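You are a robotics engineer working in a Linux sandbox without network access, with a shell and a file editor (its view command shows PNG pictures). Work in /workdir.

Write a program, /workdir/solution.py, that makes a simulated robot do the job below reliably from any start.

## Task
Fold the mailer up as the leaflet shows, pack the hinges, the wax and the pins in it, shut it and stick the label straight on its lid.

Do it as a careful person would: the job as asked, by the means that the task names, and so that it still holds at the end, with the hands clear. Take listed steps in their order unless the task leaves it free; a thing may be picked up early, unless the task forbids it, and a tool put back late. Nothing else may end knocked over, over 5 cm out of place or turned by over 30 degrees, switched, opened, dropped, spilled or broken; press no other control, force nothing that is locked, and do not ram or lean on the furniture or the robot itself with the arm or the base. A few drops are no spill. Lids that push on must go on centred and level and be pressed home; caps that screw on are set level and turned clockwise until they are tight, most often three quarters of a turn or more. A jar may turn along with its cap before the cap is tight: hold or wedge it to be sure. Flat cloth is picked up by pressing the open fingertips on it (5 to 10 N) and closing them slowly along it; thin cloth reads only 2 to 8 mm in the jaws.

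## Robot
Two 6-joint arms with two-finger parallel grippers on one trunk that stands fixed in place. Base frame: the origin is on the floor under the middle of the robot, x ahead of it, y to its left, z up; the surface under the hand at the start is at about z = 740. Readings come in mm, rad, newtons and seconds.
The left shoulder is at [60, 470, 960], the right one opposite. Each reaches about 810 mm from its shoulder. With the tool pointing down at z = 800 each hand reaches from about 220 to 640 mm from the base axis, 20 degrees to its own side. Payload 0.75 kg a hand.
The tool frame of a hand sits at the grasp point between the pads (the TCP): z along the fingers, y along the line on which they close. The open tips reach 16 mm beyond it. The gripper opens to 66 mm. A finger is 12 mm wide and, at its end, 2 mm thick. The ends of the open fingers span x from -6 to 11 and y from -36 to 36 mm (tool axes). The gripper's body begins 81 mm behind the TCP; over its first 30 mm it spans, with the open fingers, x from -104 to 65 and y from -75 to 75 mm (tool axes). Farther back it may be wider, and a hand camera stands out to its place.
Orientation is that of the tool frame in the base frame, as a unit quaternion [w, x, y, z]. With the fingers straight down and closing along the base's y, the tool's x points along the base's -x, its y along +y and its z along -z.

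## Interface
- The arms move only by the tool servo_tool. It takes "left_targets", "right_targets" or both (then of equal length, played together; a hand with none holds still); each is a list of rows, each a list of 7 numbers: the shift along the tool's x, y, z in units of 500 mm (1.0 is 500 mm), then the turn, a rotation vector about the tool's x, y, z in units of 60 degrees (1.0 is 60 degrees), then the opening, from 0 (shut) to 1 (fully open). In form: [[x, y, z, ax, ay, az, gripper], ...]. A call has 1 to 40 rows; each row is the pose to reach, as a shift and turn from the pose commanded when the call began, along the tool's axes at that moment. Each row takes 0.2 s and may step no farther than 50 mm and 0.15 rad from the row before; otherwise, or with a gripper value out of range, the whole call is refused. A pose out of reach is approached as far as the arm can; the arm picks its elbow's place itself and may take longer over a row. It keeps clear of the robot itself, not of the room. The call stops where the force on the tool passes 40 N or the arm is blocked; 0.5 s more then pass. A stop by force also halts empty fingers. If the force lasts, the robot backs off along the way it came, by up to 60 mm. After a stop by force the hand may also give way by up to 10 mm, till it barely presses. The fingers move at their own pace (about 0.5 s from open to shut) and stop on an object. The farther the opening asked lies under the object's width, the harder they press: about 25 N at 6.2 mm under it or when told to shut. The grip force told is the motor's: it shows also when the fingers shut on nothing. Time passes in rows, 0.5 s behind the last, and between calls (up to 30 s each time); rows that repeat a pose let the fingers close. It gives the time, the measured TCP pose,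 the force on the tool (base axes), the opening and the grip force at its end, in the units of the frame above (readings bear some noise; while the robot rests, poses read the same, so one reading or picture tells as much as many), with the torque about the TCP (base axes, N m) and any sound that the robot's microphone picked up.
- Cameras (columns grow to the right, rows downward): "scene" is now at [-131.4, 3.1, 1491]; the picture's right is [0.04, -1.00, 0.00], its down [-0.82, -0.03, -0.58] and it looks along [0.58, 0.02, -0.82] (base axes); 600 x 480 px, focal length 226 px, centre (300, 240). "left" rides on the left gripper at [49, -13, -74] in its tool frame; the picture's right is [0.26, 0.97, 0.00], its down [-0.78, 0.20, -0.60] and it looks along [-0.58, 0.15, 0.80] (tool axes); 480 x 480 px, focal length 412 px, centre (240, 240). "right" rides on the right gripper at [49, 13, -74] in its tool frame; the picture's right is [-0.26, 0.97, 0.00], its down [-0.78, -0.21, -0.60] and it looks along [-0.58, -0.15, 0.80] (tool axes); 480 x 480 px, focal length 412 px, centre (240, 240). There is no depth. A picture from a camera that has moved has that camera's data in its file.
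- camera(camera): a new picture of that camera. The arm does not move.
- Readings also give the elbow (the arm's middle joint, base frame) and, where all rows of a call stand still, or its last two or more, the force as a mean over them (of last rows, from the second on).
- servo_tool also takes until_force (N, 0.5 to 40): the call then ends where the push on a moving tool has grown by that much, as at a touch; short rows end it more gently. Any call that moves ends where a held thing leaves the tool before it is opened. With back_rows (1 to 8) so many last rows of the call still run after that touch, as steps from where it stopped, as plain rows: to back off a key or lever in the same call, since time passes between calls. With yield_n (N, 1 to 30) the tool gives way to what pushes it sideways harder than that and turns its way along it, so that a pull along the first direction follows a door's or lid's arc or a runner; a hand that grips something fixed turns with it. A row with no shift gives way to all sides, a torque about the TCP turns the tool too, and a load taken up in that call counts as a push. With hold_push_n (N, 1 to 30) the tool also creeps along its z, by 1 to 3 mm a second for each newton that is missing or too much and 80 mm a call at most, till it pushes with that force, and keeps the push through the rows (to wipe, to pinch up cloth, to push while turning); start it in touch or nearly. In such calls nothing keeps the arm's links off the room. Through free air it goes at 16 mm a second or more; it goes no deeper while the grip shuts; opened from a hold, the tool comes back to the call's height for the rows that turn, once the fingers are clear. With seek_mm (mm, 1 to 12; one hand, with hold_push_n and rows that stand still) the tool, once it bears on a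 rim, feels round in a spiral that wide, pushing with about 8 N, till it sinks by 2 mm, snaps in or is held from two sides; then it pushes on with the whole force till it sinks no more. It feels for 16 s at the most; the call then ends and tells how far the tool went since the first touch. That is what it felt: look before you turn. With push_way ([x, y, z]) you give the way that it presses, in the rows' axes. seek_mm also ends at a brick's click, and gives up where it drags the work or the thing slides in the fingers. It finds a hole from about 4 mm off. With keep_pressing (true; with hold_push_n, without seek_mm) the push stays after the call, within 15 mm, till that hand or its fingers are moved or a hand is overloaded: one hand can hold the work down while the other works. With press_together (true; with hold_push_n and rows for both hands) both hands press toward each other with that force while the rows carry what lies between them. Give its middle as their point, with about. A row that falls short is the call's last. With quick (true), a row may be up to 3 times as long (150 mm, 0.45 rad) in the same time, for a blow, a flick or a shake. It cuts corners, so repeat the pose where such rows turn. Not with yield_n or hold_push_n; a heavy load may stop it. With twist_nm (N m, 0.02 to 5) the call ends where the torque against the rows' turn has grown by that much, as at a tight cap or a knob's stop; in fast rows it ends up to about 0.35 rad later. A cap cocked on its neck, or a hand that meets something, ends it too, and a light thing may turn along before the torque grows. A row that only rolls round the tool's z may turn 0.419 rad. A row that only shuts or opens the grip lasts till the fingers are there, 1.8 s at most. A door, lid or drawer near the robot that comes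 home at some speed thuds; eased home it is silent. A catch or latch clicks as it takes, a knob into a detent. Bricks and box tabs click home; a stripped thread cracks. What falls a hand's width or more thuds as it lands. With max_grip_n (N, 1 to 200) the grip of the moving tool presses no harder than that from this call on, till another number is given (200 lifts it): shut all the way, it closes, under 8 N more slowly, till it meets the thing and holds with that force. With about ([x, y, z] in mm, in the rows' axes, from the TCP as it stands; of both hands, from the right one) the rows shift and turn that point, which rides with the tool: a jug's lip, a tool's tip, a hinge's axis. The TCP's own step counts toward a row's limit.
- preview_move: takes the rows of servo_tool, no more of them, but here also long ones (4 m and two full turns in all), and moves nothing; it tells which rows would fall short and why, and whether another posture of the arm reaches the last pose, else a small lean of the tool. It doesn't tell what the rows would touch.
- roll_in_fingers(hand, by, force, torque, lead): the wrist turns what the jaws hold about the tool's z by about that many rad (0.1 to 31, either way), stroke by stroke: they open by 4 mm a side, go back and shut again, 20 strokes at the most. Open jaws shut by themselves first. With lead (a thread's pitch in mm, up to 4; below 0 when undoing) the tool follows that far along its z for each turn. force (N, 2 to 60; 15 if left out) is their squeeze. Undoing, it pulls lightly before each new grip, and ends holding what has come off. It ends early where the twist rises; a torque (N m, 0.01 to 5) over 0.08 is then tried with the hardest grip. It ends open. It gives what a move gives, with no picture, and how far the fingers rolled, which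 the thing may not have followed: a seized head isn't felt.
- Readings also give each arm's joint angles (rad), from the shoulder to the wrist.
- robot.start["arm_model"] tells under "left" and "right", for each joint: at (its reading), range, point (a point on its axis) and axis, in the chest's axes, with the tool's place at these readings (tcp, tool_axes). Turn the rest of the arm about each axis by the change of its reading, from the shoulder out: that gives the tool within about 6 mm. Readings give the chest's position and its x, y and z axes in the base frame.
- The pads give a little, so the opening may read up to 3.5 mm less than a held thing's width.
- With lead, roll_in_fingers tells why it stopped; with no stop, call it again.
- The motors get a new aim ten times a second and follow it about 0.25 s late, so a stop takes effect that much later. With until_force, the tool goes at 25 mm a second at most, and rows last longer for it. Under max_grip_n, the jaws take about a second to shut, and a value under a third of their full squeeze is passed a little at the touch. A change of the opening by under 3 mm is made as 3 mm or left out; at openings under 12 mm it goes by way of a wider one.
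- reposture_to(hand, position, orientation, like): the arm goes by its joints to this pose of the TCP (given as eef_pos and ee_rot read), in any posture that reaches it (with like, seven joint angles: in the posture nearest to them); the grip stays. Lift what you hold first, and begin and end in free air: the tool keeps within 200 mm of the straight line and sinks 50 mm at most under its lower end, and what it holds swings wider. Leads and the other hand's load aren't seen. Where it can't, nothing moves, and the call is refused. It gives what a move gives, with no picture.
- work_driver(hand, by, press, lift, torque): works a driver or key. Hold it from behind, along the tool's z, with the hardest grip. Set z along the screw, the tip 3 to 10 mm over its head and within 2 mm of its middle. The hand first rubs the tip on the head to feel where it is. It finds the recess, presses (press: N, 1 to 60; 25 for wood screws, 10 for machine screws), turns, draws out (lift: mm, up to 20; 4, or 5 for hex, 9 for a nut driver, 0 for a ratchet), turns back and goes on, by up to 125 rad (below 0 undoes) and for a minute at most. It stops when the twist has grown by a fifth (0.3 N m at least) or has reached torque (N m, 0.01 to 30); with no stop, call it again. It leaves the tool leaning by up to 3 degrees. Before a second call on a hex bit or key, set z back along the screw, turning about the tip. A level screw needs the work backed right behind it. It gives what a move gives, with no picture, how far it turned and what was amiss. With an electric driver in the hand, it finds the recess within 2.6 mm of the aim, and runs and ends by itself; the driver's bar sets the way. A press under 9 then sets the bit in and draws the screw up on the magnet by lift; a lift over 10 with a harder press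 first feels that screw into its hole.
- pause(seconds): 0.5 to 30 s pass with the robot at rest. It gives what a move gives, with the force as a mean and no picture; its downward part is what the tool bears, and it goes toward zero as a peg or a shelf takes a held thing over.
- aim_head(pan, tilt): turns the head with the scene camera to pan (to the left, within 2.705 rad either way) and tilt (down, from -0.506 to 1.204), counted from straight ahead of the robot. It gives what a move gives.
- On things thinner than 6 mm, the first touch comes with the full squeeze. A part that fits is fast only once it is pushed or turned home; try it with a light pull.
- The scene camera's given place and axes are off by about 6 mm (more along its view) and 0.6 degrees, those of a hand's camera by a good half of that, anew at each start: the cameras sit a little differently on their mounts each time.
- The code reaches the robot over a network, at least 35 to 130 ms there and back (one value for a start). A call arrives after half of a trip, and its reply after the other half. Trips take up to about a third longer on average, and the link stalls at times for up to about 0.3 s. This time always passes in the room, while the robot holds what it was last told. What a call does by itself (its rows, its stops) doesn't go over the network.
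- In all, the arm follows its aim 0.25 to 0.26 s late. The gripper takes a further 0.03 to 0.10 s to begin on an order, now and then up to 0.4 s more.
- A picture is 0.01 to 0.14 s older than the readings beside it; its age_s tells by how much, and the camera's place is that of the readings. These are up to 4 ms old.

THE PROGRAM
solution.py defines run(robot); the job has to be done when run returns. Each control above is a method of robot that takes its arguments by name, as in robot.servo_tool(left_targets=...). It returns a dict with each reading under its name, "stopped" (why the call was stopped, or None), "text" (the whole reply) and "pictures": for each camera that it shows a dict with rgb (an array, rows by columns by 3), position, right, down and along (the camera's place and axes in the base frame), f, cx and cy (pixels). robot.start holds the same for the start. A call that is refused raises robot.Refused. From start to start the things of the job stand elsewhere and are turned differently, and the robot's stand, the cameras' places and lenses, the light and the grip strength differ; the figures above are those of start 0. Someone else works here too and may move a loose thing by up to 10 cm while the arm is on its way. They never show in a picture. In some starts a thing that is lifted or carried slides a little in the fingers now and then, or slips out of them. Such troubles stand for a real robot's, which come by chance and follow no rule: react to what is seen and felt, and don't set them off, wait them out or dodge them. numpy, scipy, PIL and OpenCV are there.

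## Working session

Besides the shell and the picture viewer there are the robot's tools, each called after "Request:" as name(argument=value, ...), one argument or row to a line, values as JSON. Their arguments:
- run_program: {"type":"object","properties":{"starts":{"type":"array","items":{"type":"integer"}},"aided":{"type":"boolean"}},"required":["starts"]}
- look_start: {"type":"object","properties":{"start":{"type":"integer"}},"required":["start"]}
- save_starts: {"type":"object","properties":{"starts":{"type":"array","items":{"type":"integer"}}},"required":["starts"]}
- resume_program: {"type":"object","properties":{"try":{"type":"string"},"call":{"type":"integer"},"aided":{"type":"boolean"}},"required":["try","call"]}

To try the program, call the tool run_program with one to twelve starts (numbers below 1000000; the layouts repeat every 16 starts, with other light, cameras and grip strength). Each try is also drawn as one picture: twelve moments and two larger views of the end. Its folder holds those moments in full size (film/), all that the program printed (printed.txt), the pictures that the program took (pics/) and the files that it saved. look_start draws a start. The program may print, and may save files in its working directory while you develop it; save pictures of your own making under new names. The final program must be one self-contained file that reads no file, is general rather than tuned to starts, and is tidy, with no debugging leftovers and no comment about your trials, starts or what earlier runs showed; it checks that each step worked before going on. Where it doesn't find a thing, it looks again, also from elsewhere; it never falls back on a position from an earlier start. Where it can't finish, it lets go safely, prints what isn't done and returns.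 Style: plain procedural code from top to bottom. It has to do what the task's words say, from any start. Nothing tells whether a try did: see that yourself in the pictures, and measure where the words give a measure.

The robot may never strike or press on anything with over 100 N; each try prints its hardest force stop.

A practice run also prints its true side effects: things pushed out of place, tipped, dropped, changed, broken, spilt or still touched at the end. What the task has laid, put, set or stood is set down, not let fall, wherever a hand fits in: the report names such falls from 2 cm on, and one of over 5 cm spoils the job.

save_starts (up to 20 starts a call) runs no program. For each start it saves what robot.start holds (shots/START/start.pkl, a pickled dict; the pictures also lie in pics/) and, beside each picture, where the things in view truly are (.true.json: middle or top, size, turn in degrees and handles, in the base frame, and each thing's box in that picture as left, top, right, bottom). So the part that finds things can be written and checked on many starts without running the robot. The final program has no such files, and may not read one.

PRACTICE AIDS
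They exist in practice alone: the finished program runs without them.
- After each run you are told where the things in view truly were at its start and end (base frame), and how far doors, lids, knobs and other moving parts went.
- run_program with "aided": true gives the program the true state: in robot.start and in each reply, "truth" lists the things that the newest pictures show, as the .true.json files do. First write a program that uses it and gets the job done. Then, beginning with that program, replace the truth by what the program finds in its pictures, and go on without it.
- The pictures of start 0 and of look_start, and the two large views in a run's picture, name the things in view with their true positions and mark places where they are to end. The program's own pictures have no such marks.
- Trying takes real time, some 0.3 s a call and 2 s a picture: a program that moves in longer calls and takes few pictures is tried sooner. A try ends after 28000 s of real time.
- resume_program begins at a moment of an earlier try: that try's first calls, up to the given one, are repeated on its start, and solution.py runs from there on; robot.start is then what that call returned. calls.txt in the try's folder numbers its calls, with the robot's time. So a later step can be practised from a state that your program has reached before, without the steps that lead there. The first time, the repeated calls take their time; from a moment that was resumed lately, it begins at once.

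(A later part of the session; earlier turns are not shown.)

```bash
cd /workdir; ls; ls dev runs; wc -l dev/*.py; cat dev/p1_kin.py dev/p2_move.py
```

```text
all_scene.png
dev
m.png
m2.png
pics
runs
shots
solution.py
start0
dev:
base0.py
cal1.py
cals.pkl
dbg.py
err0.py
err1.py
err2.py
fit0.py
fits.pkl
geo.py
kin.py
mk.sh
mont.py
off.py
p1_kin.py
p2_move.py
p3_model.py
prim.py
stiff.py
t1.py
top.py
v1.py
v2.py

runs:
002_start4
003_start0
004_start4
005_start4
006_start4
007_start13
007_start4
007_start7
008_start7
009_start7
010_start7
011_start7
012_start7
013_start7
014_start7
015_start7
016_start7
017_start7
018_start7
019_start7
020_start7
021_start7
022_start13
023_start13
024_start13
  101 dev/base0.py
   25 dev/cal1.py
   51 dev/dbg.py
   13 dev/err0.py
   38 dev/err1.py
   16 dev/err2.py
   82 dev/fit0.py
   18 dev/geo.py
   17 dev/kin.py
   14 dev/mont.py
    5 dev/off.py
  129 dev/p1_kin.py
  124 dev/p2_move.py
   33 dev/p3_model.py
   41 dev/prim.py
   14 dev/stiff.py
   12 dev/t1.py
   15 dev/top.py
   17 dev/v1.py
   13 dev/v2.py
  778 total
import numpy as np
import cv2
from scipy.ndimage import map_coordinates
from scipy.optimize import least_squares
from scipy.spatial.transform import Rotation as Rot

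HANDS = ('left', 'right')
SIDE = {'left': 1, 'right': -1}
TABLE = 740.0
UP = np.array([0.0, 0.0, 1.0])
DOWN = np.diag([-1.0, 1.0, -1.0])
JOINTS = [0, 1, 3, 4, 5, 6]
LIMITS = np.array([[-3.0, 3.0], [-1.75, 1.19], [0.25, 3.0], [-2.95, 2.95], [-1.75, 2.12], [-2.95, 2.95]])
STIFFNESS = np.array([50.0, 265.0, 227.0, 14.0, 40.0, 10.0])
TIP = np.array([2.0, 0.0, 16.0])
S = {}


class Failed(Exception):
    pass


def unit(v):
    v = np.asarray(v, float)
    return v / np.linalg.norm(v)


def expm(v):
    return cv2.Rodrigues(np.asarray(v, float))[0]


def logm(R):
    return Rot.from_matrix(R).as_rotvec()


def turn(axis, degrees):
    return expm(unit(axis) * np.radians(degrees))


def rot_y(a):
    c, s = np.cos(a), np.sin(a)
    return np.array([[c, 0, s], [0, 1, 0], [-s, 0, c]])


def rot_z(a):
    c, s = np.cos(a), np.sin(a)
    return np.array([[c, -s, 0], [s, c, 0], [0, 0, 1]])


def wrap(a, period=2 * np.pi):
    return (a + period / 2) % period - period / 2


def frame(z, x_hint):
    z = unit(z)
    x = unit(np.asarray(x_hint, float) - z * np.dot(x_hint, z))
    return np.array([x, np.cross(z, x), z]).T


def shoulder(h):
    return np.array([60.0, 470.0 * SIDE[h], 960.0])


def fk(h, q):
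    s = -SIDE[h]
    upper = rot_z(s * q[0]) @ rot_y(q[1])
    fore = upper @ rot_y(q[2])
    R = fore @ rot_z(s * q[3]) @ rot_y(q[4]) @ rot_z(s * q[5])
    return shoulder(h) + upper @ [59.55, 0, 300] + 300 * fore[:, 2] + 200 * R[:, 2], R


def ik(h, p, R, like=None):
    s = -SIDE[h]
    d = p - 200 * R[:, 2] - shoulder(h)
    upper, crank = np.hypot(59.55, 300), np.arctan2(59.55, 300)
    bend = np.arccos(np.clip((d @ d - upper ** 2 - 300 ** 2) / (600 * upper), -1, 1))
    waist = np.arctan2(d[1], d[0])
    lean = np.arctan2(np.hypot(d[0], d[1]), d[2]) - np.arctan2(300 * np.sin(bend), upper + 300 * np.cos(bend)) - crank
    W = (rot_z(waist) @ rot_y(lean + bend + crank)).T @ R
    a, b, c = np.arctan2(W[1, 2], W[0, 2]), np.arccos(np.clip(W[2, 2], -1, 1)), np.arctan2(W[2, 1], -W[2, 0])
    q = np.array([s * waist, lean, bend + crank, s * a, b, s * c])
    if like is None:
        return q
    both = [q, q * [1, 1, 1, 1, -1, 1] + [0, 0, 0, np.pi, 0, np.pi]]
    return min((like + wrap(x - like) for x in both), key=lambda x: np.abs(x - like).sum())


def true_fk(h, q, cal=None):
    """The tool's real pose at these joint readings; cal holds joint zeros, shoulder and camera mount errors."""
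    cal = S['cal'][h] if cal is None else cal
    p, R = fk(h, q + cal[:6])
    B = expm(cal[9:12])
    return B @ (p - shoulder(h)) + shoulder(h) + cal[6:9], B @ R


def true_ik(h, p, R, like=None):
    cal = S['cal'][h]
    B = expm(cal[9:12])
    near = None if like is None else like + cal[:6]
    return ik(h, B.T @ (p - shoulder(h) - cal[6:9]) + shoulder(h), B.T @ R, near) - cal[:6]


def read_pose(reply, h):
    w, x, y, z = reply[h + '_ee_rot']
    return np.array(reply[h + '_eef_pos'], float), Rot.from_quat([x, y, z, w]).as_matrix()


def joints(h, reply=None):
    reply = S['reply'] if reply is None else reply
    return ik(h, *read_pose(reply, h), np.array(reply[h + '_joint angles'])[JOINTS])


def where(h, point=TIP):
    p, R = true_fk(h, joints(h))
    return p + R @ point


def jacobian(h, q, point=np.zeros(3)):
    """How a point of the tool moves (mm) and the tool turns for each joint's radian."""
    s = -SIDE[h]
    upper = rot_z(s * q[0]) @ rot_y(q[1])
    fore = upper @ rot_y(q[2])
    rolled = fore @ rot_z(s * q[3])
    p, R = fk(h, q)
    elbow, wrist = shoulder(h) + upper @ [59.55, 0, 300], p - 200 * R[:, 2]
    axes = np.array([s * UP, upper[:, 1], upper[:, 1], s * fore[:, 2], rolled[:, 1], s * R[:, 2]])
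    pivots = np.array([shoulder(h), shoulder(h), elbow, wrist, wrist, wrist])
    return np.vstack([np.cross(axes, p + R @ point - pivots).T, axes.T])


def begin(robot):
    S.update(robot=robot, reply=robot.start, cal={}, sent={}, aim={}, grip={}, push={}, way={}, sag={}, lag={}, mount={})
    for h in HANDS:
        p, R = read_pose(robot.start, h)
        pic = robot.start['pictures'][h]
        S['cal'][h] = np.zeros(18)
        S['sent'][h] = (p, R)
        S['aim'][h] = joints(h)
        S['grip'][h] = 1.0
        S['push'][h] = np.zeros(3)
        S['way'][h] = np.zeros(6)
        S['sag'][h] = np.radians([0, 0.35, -0.05, 0, 0.1, 0])
        S['lag'][h] = np.radians([0.1, 0.8, 0.5, 0.15, 0.28, 0.15])
        S['mount'][h] = (R.T @ (pic['position'] - p), R.T @ pic_axes(pic))


def pic_axes(pic):
    return Rot.from_matrix(np.array([pic['right'], pic['down'], pic['along']]).T).as_matrix()


def aimed(h):
    return true_fk(h, S['aim'][h])


def at(point, R, tool_point=TIP, grip=None, push=(0, 0, 0)):
    """A way point: a point of the tool at a point of the room, pushing there with a force (N)."""
    return np.asarray(point, float) - R @ tool_point, R, grip, np.asarray(push, float), tool_point


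def trace(h, points, step, after=None):
    """Rows of joint angles, opening and extra deflection along straight lines through the way points."""
    q, grip, push = after[:3] if after else (S['aim'][h], S['grip'][h], S['push'][h])
    p, R = true_fk(h, q)
    rows = []
    for p1, R1, grip1, push1, tool_point in points:
        spin = logm(R.T @ R1)
        a, b = p + R @ tool_point, p1 + R1 @ tool_point
        n = int(np.ceil(max(1, np.linalg.norm(b - a) / step, np.linalg.norm(spin) / min(0.11, step / 120), np.linalg.norm(push1 - push) / 4)))
        grip = grip if grip1 is None else grip1
        for t in np.arange(1, n + 1) / n:
            Rt, force = R @ expm(spin * t), push + (push1 - push) * t
            q = true_ik(h, a + (b - a) * t - Rt @ tool_point, Rt, q)
            rows.append((q, grip, force, jacobian(h, q, tool_point)[:3].T @ force / 1000 / STIFFNESS))
        p, R, push = p1, R1, push1
    return rows


def play(rows, slack=False, **options):
    """Sends rows to one or both arms, leading each joint by the lag that its friction causes."""
    count = max(len(r) for r in rows.values())
    for first in range(0, count, 40):
        targets, ends = {}, {}
        for h in rows:
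            p0, R0 = S['sent'][h]
            q0, way, out = S['aim'][h], S['way'][h], []
            for i in range(first, min(first + 40, count)):
                q, grip, force, deflection = rows[h][min(i, len(rows[h]) - 1)]
                way = np.zeros(6) if slack else np.clip(way + (q - q0) / np.radians(0.06), -1, 1)
                p, R = fk(h, q + way * S['lag'][h] - S['sag'][h] + deflection)
                out.append([*map(float, R0.T @ (p - p0) / 500), *map(float, logm(R0.T @ R) / np.radians(60)), float(grip)])
                q0 = q
            targets[h + '_targets'] = out
            ends[h] = ((p, R), q0, way, grip, force)
        S['reply'] = reply = S['robot'].servo_tool(**targets, **options)
        for h in rows:
            S['sent'][h], S['aim'][h], S['way'][h], S['grip'][h], S['push'][h] = ends[h]
        if reply['stopped'] or 'short' in reply['text']:
            print('STOP', reply['stopped'], [x for x in reply['text'].split('\n') if 'short' in x])
            for h in rows:
                S['sent'][h], S['aim'][h], S['push'][h] = read_pose(reply, h), joints(h), np.zeros(3)
            return False
    return True


def move(h, *points, step=25, **options):
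    return play({h: trace(h, points, step)}, **options)


def settle(h, tolerance=0.8, tries=3):
    """In free air: steers the joints on to their aim."""
    goal, sag = S['aim'][h], S['sag'][h]
    for k in range(tries):
        q = joints(h)
        if np.linalg.norm(fk(h, goal)[0] - fk(h, q)[0]) < tolerance:
            break
        short = np.sign(goal - q) == np.sign(S['way'][h])
        S['sag'][h] = S['sag'][h] + np.clip(q - goal, -0.02, 0.02) * short
        S['aim'][h] = q
        play({h: [(goal, S['grip'][h], np.zeros(3), np.zeros(6))]})
    S['sag'][h] = sag

def wait(seconds):
    S['reply'] = S['robot'].pause(seconds=seconds)


def strain(h, poses):
    """How near the poses come to the arm's limits: under 1 they are all within easy reach."""
    worst, q = 0.0, None
    for p, R in (pose[:2] for pose in poses):
        last, q = q, true_ik(h, p, R, q)
        wrist = p - 200 * R[:, 2] - shoulder(h)
        over = [(np.hypot(wrist[0], wrist[1]) - 500) / (80 + 0.25 * min(wrist[2] + 15, 0)), (q[2] - 2.3) / 0.5, (abs(q[3]) - 1.5) / 1.2,
                (q[4] - 1.6) / 0.45, (0.8 - q[4]) / 0.55, (abs(q[5]) - 2.2) / 0.65]
        worst = max(worst, *over, 9 * (last is not None and np.abs(q - last).max() > 2.5))
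    return worst


def travel(h, pose, height):
    """Rises to a height, crosses by turning the joints, and comes down to the pose."""
    p0, R0 = aimed(h)
    p1, R1, grip = pose[:3]
    rise = at([*p0[:2], max(p0[2], height)], R0, np.zeros(3))
    rows = trace(h, [rise], 30)
    q0, q1 = rows[-1][0], true_ik(h, np.array([*p1[:2], max(p1[2], height)]), R1)
    n = int(np.ceil(max(1, np.abs(q1 - q0) @ [14, 12, 10, 8, 8, 7.5])))
    grip = S['grip'][h] if grip is None else grip
    for t in np.arange(1, n + 1) / n:
        q = q0 + (q1 - q0) * t
        p, R = true_fk(h, q)
        rows.append((true_ik(h, np.array([*p[:2], max(p[2], height)]), R, q), grip, np.zeros(3), np.zeros(6)))
    return play({h: rows + trace(h, [pose], 25, rows[-1])})
```

```bash
cd /workdir; cat dev/p3_model.py dev/dbg.py dev/prim.py dev/off.py dev/mk.sh; cat dev/t1.py
```

```text
# Panels of the blank: parent, a point of the crease (u, v), the way away from the crease, and the panel's length.
PANELS = {'front': ('floor', (0, -54), (0, -1), 55), 'back': ('floor', (0, 54), (0, 1), 55),
          'lid': ('back', (0, 109), (0, 1), 104.5), 'tuck': ('lid', (0, 213.5), (0, 1), 48.5)}
for end, sign in (('-', -1), ('+', 1)):
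    PANELS.update({'front ear' + end: ('front', (95 * sign, -75), (sign, 0), 48), 'back ear' + end: ('back', (95 * sign, 75), (sign, 0), 48),
                   'outer' + end: ('floor', (98 * sign, 0), (sign, 0), 55), 'top' + end: ('outer' + end, (153 * sign, 0), (sign, 0), 7),
                   'inner' + end: ('top' + end, (160 * sign, 0), (sign, 0), 52), 'wing' + end: ('lid', (87 * sign, 173), (sign, 0), 46)})


def placed(panel, box=None):
    """Turn and shift that take a panel's points from the flat layout (u, v, w over the card's middle) to the room."""
    box = S['box'] if box is None else box
    if panel == 'floor':
        return rot_z(box['yaw']), np.array([box['x'], box['y'], TABLE + 1.5])
    parent, point, way, _ = PANELS[panel]
    R, p = placed(parent, box)
    fold, point = expm(np.radians(box[panel]) * np.array([way[1], -way[0], 0])), np.array([*point, 0.0])
    return R @ fold, p + R @ (point - fold @ point)


def spot(panel, u, v, w=0.0, box=None):
    R, p = placed(panel, box)
    return p + R @ [u, v, w]


def crease(panel, along=0.0, box=None):
    """A point of the crease, the way out over the unfolded panel, the parent's normal and the axis of folding."""
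    parent, point, way, _ = PANELS[panel]
    R, p = placed(parent, box)
    out, axis = R @ [*way, 0.0], R @ [way[1], -way[0], 0.0]
    return p + R @ [*point, 0.0] + along * axis, out, R[:, 2], axis


import pickle
np.set_printoptions(precision=1, suppress=True, linewidth=200)
NAMES = {'front wall': 'front', 'back wall': 'back', 'lid': 'lid', 'tuck flap': 'tuck'}
for a_, b_ in (('left ', '-'), ('right ', '+')):
    NAMES.update({a_ + k: v + b_ for k, v in {'front ear': 'front ear', 'back ear': 'back ear', 'outer wall': 'outer', 'wall top': 'top', 'inner wall': 'inner', 'lid wing': 'wing'}.items()})
def sync():
    T = {t['name']: t for t in S['reply'].get('truth', [])}
    S.setdefault('T', {}).update(T)
    box = S['box']
    for n, k in NAMES.items():
        if 'mailer ' + n in T: box[k] = T['mailer ' + n]['now']
    if 'mailer' in T:
        m = T['mailer']
        obs = [(k, np.array(T['mailer ' + n]['pivot'])) for n, k in NAMES.items() if 'mailer ' + n in T and k in ('front', 'back', 'outer-', 'outer+')] 
        A = np.array([[0, 0]] + [PANELS[k][1] for k, _ in obs], float); B = np.array([m['centre'][:2]] + [p[:2] for _, p in obs])
        def res(x): return np.r_[((A @ rot_z(x[2])[:2, :2].T + x[:2]) - B).ravel(), 57 * wrap(x[2] - np.radians(m['yaw']))]
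        x = least_squares(res, [*m['centre'][:2], np.radians(m['yaw'])]).x
        box.update(x=x[0], y=x[1], yaw=x[2], tilt=m['tilt'])
    return box
def truth(cam='scene'):
    S['reply'] = dict(S['reply'], truth=S['robot'].camera(camera=cam)['truth']); return sync()
def state():
    b = dict(S['box']); keep = S['box']; S['box'] = b; sync(); S['box'] = keep
    return '(%.0f %.0f %.1f t%d) ' % (b['x'], b['y'], np.degrees(b['yaw']), b.get('tilt', 0)) + ' '.join('%s:%.0f' % (k.replace('front ', 'f').replace('back ', 'b'), b[k]) for k in PANELS if abs(b[k]) > 1.5)
def brief(h, tag='', pt=TIP):
    p, R = aimed(h); M = rot_z(S['box']['yaw'])
    print(tag, h[0], 'e', M.T @ (where(h, pt) - p - R @ pt), 'F', np.round(M.T @ np.array(S['reply'][h + '_force'])).astype(int), 'g', S['reply'][h + '_gripper_width'], S['reply'][h + '_gripper_force'], state(), S['reply'].get('sound', '') or '')
class Counted:
    def __init__(self, robot, n): self.robot, self.n, self.start, self.Refused = robot, n, robot.start, robot.Refused
    def __getattr__(self, name):
        def call(**k):
            self.n += 1
            r = getattr(self.robot, name)(**k)
            snd = [x for x in r['text'].split('\n') if 'sound' in x or 'click' in x or 'heard' in x]
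            if snd: print('SOUND', snd)
            return r
        return call
def setup(robot, n):
    begin(Counted(robot, 0))
    c = pickle.load(open('/workdir/dev/cals.pkl', 'rb'))[n]
    S['cal'] = {h: c[h] for h in HANDS}
    S['box'] = dict({k: 0.0 for k in PANELS}, x=c['pose'][0][0], y=c['pose'][0][1], yaw=np.arctan2(c['pose'][1][1, 0], c['pose'][1][0, 0]))
def mark(name):
    pickle.dump((S['robot'].n, {k: v for k, v in S.items() if k not in ('robot', 'reply')}), open('mark_%s.pkl' % name, 'wb')); print('MARK', name, S['robot'].n)
def restore(robot, run, name):
    import glob
    n, s = pickle.load(open(glob.glob('/workdir/runs/%03d_*/mark_%s.pkl' % (run, name))[0], 'rb'))
    S.update(s, robot=Counted(robot, n), reply=robot.start)
def park(h): travel(h, at([250, 330 * SIDE[h], 960], DOWN), 950)


def pad(side, width=66.0):
    return np.array([2.0, side * width / 2, 16.0])


def pinch_up(h, panel, along, flip, gap, tilt=32, hold=6):
    point, out, normal, axis = crease(panel, along)
    def R(a): return turn(axis, a) @ frame(-normal, flip * axis)
    side = -np.sign(R(0)[:, 1] @ out)
    foot = point + out * gap
    P = -20 * UP
    print('strain', round(strain(h, [at(foot, R(a), pad(side)) for a in (-3, tilt)]), 2))
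    travel(h, at(foot + 8 * UP, R(-3), pad(side), 1), TABLE + 110); settle(h)
    move(h, at(foot, R(-3), pad(side)), at(foot, R(-3), pad(side), push=P), step=4, max_grip_n=8); brief(h, 'down', pad(side))
    w = 63 - PANELS[panel][3] * (1 - np.cos(np.radians(S['box'][panel])))
    for i in range(4):
        move(h, at(foot, R(-3), pad(side, w), (w - 10) / 66, push=P))
        if S['reply'][h + '_gripper_force'] > 6: break
    w = S['reply'][h + '_gripper_width'] + 1.5
    move(h, *[at(foot, R(a), pad(side, w), (w - 7 - S['box'][panel] / 4) / 66, push=P) for a in (-2, -1, 0, 1, 3, 6, 10)], at(foot, R(20), pad(side, w - 1), push=P * .8), at(foot, R(tilt), pad(side, w - 2), push=P * .6)); brief(h, 'tilt', pad(side, w - 2))
    wait(hold)
    move(h, at(foot, R(tilt - 15), pad(side, w), push=P * .6), at(foot, R(tilt - 15), pad(side), 1, push=P * .6))
    move(h, at(foot + 60 * UP, R(tilt - 15), pad(side))); sync(); print(panel, state())


def squeeze_over(h, panel, along, flip, gap, tilt, widths):
    point, out, normal, axis = crease(panel, along)
    def R(a): return turn(axis, a) @ frame(-normal, flip * axis)
    side = -np.sign(R(0)[:, 1] @ out)
    foot = point + out * gap
    P = -14 * UP
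    print('strain', round(strain(h, [at(foot, R(a), pad(side)) for a in (-3, tilt)]), 2))
    travel(h, at(foot + out * 25 + 8 * UP, R(10), pad(side), 1), TABLE + 110)
    move(h, at(foot + 8 * UP, R(15), pad(side), 1), at(foot, R(15), pad(side)), at(foot, R(15), pad(side), push=P), step=5, max_grip_n=15); brief(h, 'down', pad(side))
    for w in widths:
        move(h, at(foot, R(tilt), pad(side, w), w / 66, push=P)); brief(h, w, pad(side, w))
    wait(7)
    move(h, at(foot + 3 * UP, R(tilt), pad(side, w))); move(h, at(foot + 3 * UP, R(tilt), pad(side), 1))
    move(h, at(foot + 70 * UP, R(tilt - 15), pad(side))); sync(); print(panel, state())



import pickle, sys
exec(open('/workdir/solution.py').read())
class Fake:
    Refused = Exception
    def __init__(s, n): s.start = pickle.load(open(f'/workdir/shots/{n}/start.pkl', 'rb'))
cd /workdir/dev; cat p[0-9]*_*.py dbg.py prim.py ${1:-t1.py} > ../solution.py
def run(robot):
    setup(robot, 13)
    park('right'); park('left'); truth()
    h = 'left'
    for name, u, v, a in (('card', -125, 75, 30), ('table', -160, 90, 30), ('earcham', -137, 101, 30), ('earcham2', -135, 104, 30), ('wingcham', -124, 122, 130), ('wingcham2', -110, 114, 150), ('wing', -110, 160, 90), ('wingback', -122, 203, 20), ('slot', -91, 28, 90), ('slot2', -91, -28, 90), ('floor', -80, 0, 90)):
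        M = rot_z(S['box']['yaw'])
        R = frame(-UP, M @ turn(UP, a) @ [1, 0, 0])
        if strain(h, [at(spot('floor', u, v), R)]) > .9: R = R @ turn(UP, 180)
        travel(h, at(spot('floor', u, v, 7), R, grip=0), 790); settle(h)
        move(h, at(spot('floor', u, v, -6), R), step=3)
        print(name, M.T @ (where(h) - spot('floor', 0, 0, -1.5)), S['reply'][h + '_force'][2])
        move(h, at(spot('floor', u, v, 12), R), step=5); sync()
```

View /workdir/start0/pics/000_scene.png

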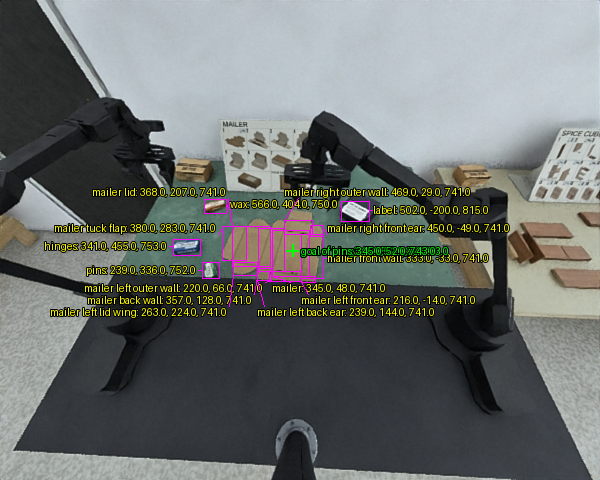

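```bash
cd /workdir; cat dev/top.py; python3 dev/top.py; cat dev/fit0.py dev/cal1.py dev/base0.py | head -220
```

```text
import pickle, numpy as np, cv2, json
from PIL import Image
tiles=[]
for n in range(16):
    d=pickle.load(open(f'/workdir/shots/{n}/start.pkl','rb')); p=d['pictures']['scene']
    s=2.5
    X,Y=np.meshgrid(np.arange(950,50,-s),np.arange(700,-500,-s),indexing='ij')
    P=np.stack([X,Y,np.full_like(X,740.)],-1)-p['position']
    z=P@np.array(p['along']); u=P@np.array(p['right'])/z*p['f']+p['cx']; v=P@np.array(p['down'])/z*p['f']+p['cy']
    im=cv2.remap(np.ascontiguousarray(p['rgb']),u.astype('f4'),v.astype('f4'),cv2.INTER_CUBIC)
    for x in range(200,950,200): cv2.line(im,(0,int((950-x)/s)),(479,int((950-x)/s)),(255,255,0),1)
    for y in range(-400,700,200): cv2.line(im,(int((700-y)/s),0),(int((700-y)/s),359),(255,0,0) if y==0 else (255,255,0),1)
    cv2.putText(im,str(n),(5,25),0,.8,(255,0,255),2)
    tiles.append(im)
Image.fromarray(np.vstack([np.hstack(tiles[i:i+4]) for i in range(0,16,4)])).save('/workdir/m.png')
from base0 import *
from scipy.optimize import least_squares
from scipy.ndimage import map_coordinates
HALF = [(0,-97),(8,-100),(12,-109),(95,-109),(96,-106),(120,-104),(143,-90),(143,-58),(143,-54),(153,-54),(154,-51),(212,-48),(212,-39),(214,-38),(214,-18),(212,-17),(212,17),(214,18),(214,38),(212,39),(212,48),(154,51),(153,54),(143,54),(143,58),(143,90),(120,104),(96,106),(95,109),(88,110),(100,114),(112,124),(124,140),(133,156),(133,191),(88,206),(87,213.5),(83,213.5),(83,240),(80,251),(72,259),(61,262),(0,262)]
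def outline(half): 
    h = np.array(half, float); return np.vstack([h, (h * [-1, 1])[-2:0:-1]])
def samples(poly, step=4):
    P, N = [], []
    for a, b in zip(poly, np.roll(poly, -1, 0)):
        L = np.linalg.norm(b - a); n = int(L / step)
        if L < 8: continue
        for t in np.linspace(2.5 / L, 1 - 2.5 / L, max(n, 1)):
            P.append(a + (b - a) * t); N.append([(b - a)[1] / L, -(b - a)[0] / L])
    return np.array(P), np.array(N)
def proj(P, c, Rc, pic):
    X = (P - c) @ Rc
    return X[..., :2] / X[..., 2:] * pic['f'] + [pic['cx'] - 0.5, pic['cy'] - 0.5], X[..., 2]
def chroma(rgb):
    f = cv2.GaussianBlur(rgb.astype('f4'), (0, 0), 0.7)
    return (f[..., 0] - f[..., 1]) / (f[..., 0] + f[..., 1] + 10), f.mean(2)
def fit(pic, c, Rc, poly, rngs=(30, 18, 10, 5, 3, 3)):
    P2, N2 = samples(poly)
    ch, br = chroma(pic['rgb'])
    for rg in rngs:
        facing = np.einsum('ij,ij->i', N2, c[:2] - P2) > 0
        P = np.c_[P2, np.where(facing, 0.0, 3.0)]
        T = np.c_[-N2[:, 1], N2[:, 0], 0 * N2[:, 0]]
        x, d = proj(P, c, Rc, pic); t = proj(P + T, c, Rc, pic)[0] - x
        n = np.c_[-t[:, 1], t[:, 0]]; n /= np.linalg.norm(n, axis=1)[:, None]
        sg = np.sign(np.einsum('ij,ij->i', n, proj(P + np.c_[N2, 0 * N2[:, 0]], c, Rc, pic)[0] - x)); n *= sg[:, None]
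        s = np.arange(-rg - 5, rg + 5.01, 0.5)
        X = x[:, None] + n[:, None] * s[:, None]
        C = map_coordinates(ch, [X[..., 1], X[..., 0]], order=1, cval=np.nan); B = map_coordinates(br, [X[..., 1], X[..., 0]], order=1, cval=np.nan)
        k = 10
        g = (C[:, k - 2:-k - 2] - C[:, k + 2:len(s) - k + 2])
        ok = (C[:, :-2 * k] > 0.03) & (C[:, 2 * k:] < -0.03) & (B[:, 2 * k:] > 55) & (B[:, :-2*k] > 55)
        g = np.where(ok & np.isfinite(g), g, 0); j = g.argmax(1); good = (g.max(1) > 0.03) & (d > 20)
        tgt = x + n * s[j + k][:, None]
        if good.sum() < 30: return None
        def res(a):
            return np.einsum('ij,ij->i', proj(P[good], c + a[:3], Rot.from_rotvec(a[3:] / 300).as_matrix() @ Rc, pic)[0] - tgt[good], n[good])
        o = least_squares(lambda a: np.r_[res(a), a * 0.02], np.zeros(6), loss='cauchy', f_scale=max(rg / 5, 0.7))
        c = c + o.x[:3]; Rc = Rot.from_rotvec(o.x[3:] / 300).as_matrix() @ Rc
    r = res(np.zeros(6))
    return c, Rc, good.sum(), np.median(np.abs(r)), o.jac.T @ o.jac
def true_pose(out):
    ys = []; cs = []
    m = [t for t in out[0]['truth'] if t['name'] == 'mailer'][0]
    loc = {'back wall': (0, 81.5), 'front wall': (0, -81.5), 'lid': (0, 161.2), 'tuck flap': (0, 237.7)}
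    for s, n in ((-1, 'left'), (1, 'right')):
        for k, (u, v) in {'back ear': (118.6, 80), 'front ear': (118.6, -80), 'inner wall': (187.1, 0), 'lid wing': (106.9, 162.2), 'outer wall': (126, 0), 'wall top': (156.8, 0)}.items(): loc[n + ' ' + k] = (s * u, v)
    seen = {t['name'][7:]: t['centre'] for o in out for t in o['truth'] if t['name'][7:] in loc}
    A = np.array([loc[k] for k in seen]); B = np.array([seen[k][:2] for k in seen])
    a = (A - A.mean(0)) @ [1, 1j]; b = (B - B.mean(0)) @ [1, 1j]; y = np.angle((b * a.conj()).sum())
    M = Rz(y); return np.r_[B.mean(0) - M[:2, :2] @ A.mean(0), 740], M
if __name__ == '__main__':
    U, V = np.meshgrid(np.arange(0, 230, 0.25), np.arange(275, -120, -0.25))
    stack = []; allr = {}
    for s in (4, 7, 13):
        st, out = pickle.load(open(f'/workdir/runs/007_start{s}/cal.pkl', 'rb'))
        C, M = true_pose(out)
        for o in out[1:]:
            pic = o['pic']; c0 = M.T @ (pic['position'] - C); R0 = M.T @ np.array([pic['right'], pic['down'], pic['along']]).T
            R0 = Rot.from_matrix(R0).as_matrix()
            r = fit(pic, c0, R0, outline(HALF), (40, 30, 18, 10, 5, 3, 3))
            if r is None: print('none'); continue
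            c, Rc, n, med, H = r
            allr.setdefault(s, []).append((o, C + M @ c, M @ Rc, n, med, H, M))
            if s == 4: print(o['cam'], n, round(med, 2), np.round(M @ (c - c0), 1), np.round(np.degrees(Rot.from_matrix(M @ Rc @ R0.T @ M.T).as_rotvec()), 1))
            if n > 120 and med < 1.0 and s == 4:
                for sg in (1, -1):
                    x, d = proj(np.stack([sg * U, V, 0 * U + 3], -1), c, Rc, pic)
                    im = cv2.remap(pic['rgb'][..., ::-1], x[..., 0].astype('f4'), x[..., 1].astype('f4'), cv2.INTER_CUBIC)
                    w = (cv2.blur(im.mean(2), (25, 25)) > 95) & (d < 330)
                    if not stack: stack = [0, 0]
                    stack[0] = stack[0] + im * w[..., None].astype('f4'); stack[1] = stack[1] + w
    im = (stack[0] / np.maximum(stack[1], 1)[..., None]).astype('u1')
    for u in range(0, 230, 10): cv2.line(im, (u * 4, 0), (u * 4, 1600), (255, 0, 0) if u % 50 == 0 else (160, 160, 160), 1) if u % 50 == 0 else None
    for v in range(-100, 280, 50): cv2.line(im, (0, (275 - v) * 4), (1000, (275 - v) * 4), (255, 0, 0), 1)
    h = np.array(HALF); cv2.polylines(im, [np.round(np.c_[h[:, 0] * 4, (275 - h[:, 1]) * 4]).astype('i4')], False, (0, 0, 255), 1)
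    cv2.imwrite('/workdir/m.png', im)
    pickle.dump(allr, open('fits.pkl', 'wb'))
exec(open('p1_kin.py').read()); exec(open('p2_move.py').read())
import pickle, fit0
np.set_printoptions(precision=2, suppress=True, linewidth=200)
allr = pickle.load(open('fits.pkl', 'rb'))
PRIOR = np.r_[np.radians([1, .7, .7, 3, 2, 4]), 5, 5, 3, np.radians([.5, .5, .5]), 2.5, 2.5, 4, np.radians([.35] * 3)]
cals = {}
for s in allr:
  st, out = pickle.load(open(f'/workdir/runs/007_start{s}/cal.pkl', 'rb'))
  cals[s] = {'pose': fit0.true_pose(out)}
  for h in SIDE:
    pre = []
    for o, c, Rc, n, med, H, M in allr[s]:
        if o['cam'] != h or n < 60: continue
        p, R = read_pose(o['last'], h); pic = o['pic']
        pre.append((joints(h, o['last']), R.T @ (pic['position'] - p), R.T @ pic_axes(pic), np.linalg.cholesky(H).T, c, Rc, M))
    def res(x):
        a = x * PRIOR; out = []
        for q, t, Rm, L, c, Rc, M in pre:
            p, R = true_fk(h, q, a)
            e = np.r_[M.T @ (p + R @ (t + a[12:15]) - c), M.T @ logm(R @ expm(a[15:18]) @ Rm @ Rc.T) * 300]
            out.append(L @ e / 5)
        return np.r_[np.ravel(out), x]
    o = least_squares(res, np.zeros(18), loss='soft_l1'); a = o.x * PRIOR; cals[s][h] = a
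    print(s, h, np.degrees(a[:6]), a[6:9], np.degrees(a[9:12]), a[12:15], np.degrees(a[15:]))
pickle.dump(cals, open('cals.pkl', 'wb'))
import numpy as np, cv2, pickle, json
from scipy.spatial.transform import Rotation as Rot

def q2R(q):
    return Rot.from_quat([q[1], q[2], q[3], q[0]]).as_matrix()
def R2q(R):
    q = Rot.from_matrix(R).as_quat()
    return [float(q[3]), float(q[0]), float(q[1]), float(q[2])]
def unit(v):
    v = np.asarray(v, float); return v / np.linalg.norm(v)
def rot(axis, deg):
    return Rot.from_rotvec(unit(axis) * np.radians(deg)).as_matrix()
DOWN = np.diag([-1.0, 1.0, -1.0])
S = {}
def init(robot):
    S['robot'] = robot
    S['last'] = robot.start
    for h in ('left', 'right'):
        S[h] = [np.array(robot.start[h + '_eef_pos'], float), q2R(robot.start[h + '_ee_rot']), 1.0]
def rows_to(h, way, step=40, astep=0.13):
    p0, R0, g0 = S[h]
    rows = []; p, R, g = p0, R0, g0
    for w in way:
        p1 = np.array(w[0], float) if w[0] is not None else p
        R1 = w[1] if w[1] is not None else R
        g1 = w[2] if len(w) > 2 and w[2] is not None else g
        rv = Rot.from_matrix(R.T @ R1).as_rotvec()
        n = int(max(1, np.ceil(np.linalg.norm(p1 - p) / step), np.ceil(np.linalg.norm(rv) / astep)))
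        for i in range(1, n + 1):
            rows.append((p + (p1 - p) * i / n, R @ Rot.from_rotvec(rv * i / n).as_matrix(), g1))
        p, R, g = p1, R1, g1
    return rows
def play(rows, **kw):
    n = max(len(r) for r in rows.values())
    for h in rows: rows[h] = rows[h] + [rows[h][-1]] * (n - len(rows[h]))
    for a in range(0, n, 40):
        args = {}
        for h in rows:
            p0, R0, _ = S[h]
            args[h + '_targets'] = [[*map(float, R0.T @ (p - p0) / 500), *map(float, Rot.from_matrix(R0.T @ R).as_rotvec() / np.radians(60)), float(g)] for p, R, g in rows[h][a:a + 40]]
        r = S['robot'].servo_tool(**args, **kw)
        S['last'] = r
        for h in rows: S[h] = list(rows[h][a:a + 40][-1])
        if r['stopped']:
            print('STOP', r['stopped'])
            break
    return r
def move(h, *way, step=40, **kw):
    return play({h: rows_to(h, way, step)}, **kw)
def err(h):
    r = S['last']; p, R, g = S[h]
    return np.round(np.array(r[h + '_eef_pos']) - p, 1), np.round(np.degrees(Rot.from_matrix(q2R(r[h + '_ee_rot']) @ R.T).as_rotvec()), 1)
def cam_in_tool(h):
    st = S['robot'].start; c = st['pictures'][h]
    R = q2R(st[h + '_ee_rot']); p = np.array(st[h + '_eef_pos'])
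    return R.T @ (np.array(c['position']) - p), R.T @ np.array([c['right'], c['down'], c['along']]).T
def look_pose(h, eye, at, down=(0, 0, 1)):
    a = unit(np.array(at, float) - eye); r = unit(np.cross(down, a)); d = np.cross(a, r)
    t, Rc = cam_in_tool(h)
    R = Rot.from_matrix(np.array([r, d, a]).T @ Rc.T).as_matrix()
    return np.array(eye, float) - R @ t, R
def frame(z, xh):
    z = unit(z); x = unit(np.array(xh, float) - z * np.dot(xh, z))
    return np.array([x, np.cross(z, x), z]).T
def pos(h): return np.array(S['last'][h + '_eef_pos'])
def ori(h): return q2R(S['last'][h + '_ee_rot'])
def force(h): return np.array(S['last'][h + '_force'])
def truth(cam='scene'):
    r = S['robot'].camera(camera=cam)
    T = S.setdefault('T', {})
    new = {t['name']: t for t in r['truth']}
    T.update(new)
    print('  T', new['mailer']['centre'] if 'mailer' in new else '', new['mailer']['yaw'] if 'mailer' in new else '', new['mailer']['tilt'] if 'mailer' in new else '', {n[7:]: t['now'] for n, t in new.items() if 'now' in t and abs(t['now']) > 0.5})
    return T
def show(h, tag=''):
    r = S['last']
    print(tag, h, 'err', *err(h), 'F', r[h + '_force'], 'w', r[h + '_gripper_width'], r['stopped'])
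def Ry(a): c, s = np.cos(a), np.sin(a); return np.array([[c, 0, s], [0, 1, 0], [-s, 0, c]])
def Rz(a): c, s = np.cos(a), np.sin(a); return np.array([[c, -s, 0], [s, c, 0], [0, 0, 1]])
SIDE = {'left': 1, 'right': -1}
def fk(h, q):
    s = -SIDE[h]; sh = np.array([60, 470 * SIDE[h], 960.])
    A = Rz(s * q[0]) @ Ry(q[1]); el = sh + A @ [59.55, 0, 300]
    B = A @ Ry(q[3]); wr = el + B @ [0, 0, 300]
    R = B @ Rz(s * q[4]) @ Ry(q[5]) @ Rz(s * q[6])
    return wr + R @ [0, 0, 200], R
def ik(h, p, R, like=None):
    s = -SIDE[h]; d = p - R @ [0, 0, 200] - [60, 470 * SIDE[h], 960.]
    a0 = np.arctan2(d[1], d[0]); r = np.hypot(d[0], d[1]); D = np.linalg.norm(d)
    L1 = np.hypot(59.55, 300); o = np.arctan2(59.55, 300)
    c = (D * D - L1 * L1 - 300 * 300) / (2 * L1 * 300)
    if abs(c) > 1: return None
    b = np.arccos(c)
    q1 = np.arctan2(r, d[2]) - np.arctan2(300 * np.sin(b), L1 + 300 * np.cos(b)) - o
    q3 = b + o
    Wm = (Rz(a0) @ Ry(q1 + q3)).T @ R
    q5 = np.arccos(np.clip(Wm[2, 2], -1, 1)); q4 = np.arctan2(Wm[1, 2], Wm[0, 2]); q6 = np.arctan2(Wm[2, 1], -Wm[2, 0])
    w = lambda a: (a + np.pi) % (2 * np.pi) - np.pi
    sols = [np.array([s * a0, q1, 0, q3, s * q4, q5, s * q6]), np.array([s * a0, q1, 0, q3, s * w(q4 + np.pi), -q5, s * w(q6 + np.pi)])]
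    if like is None: return sols[0]
    return min(sols, key=lambda q: np.abs(q - like).sum())
```

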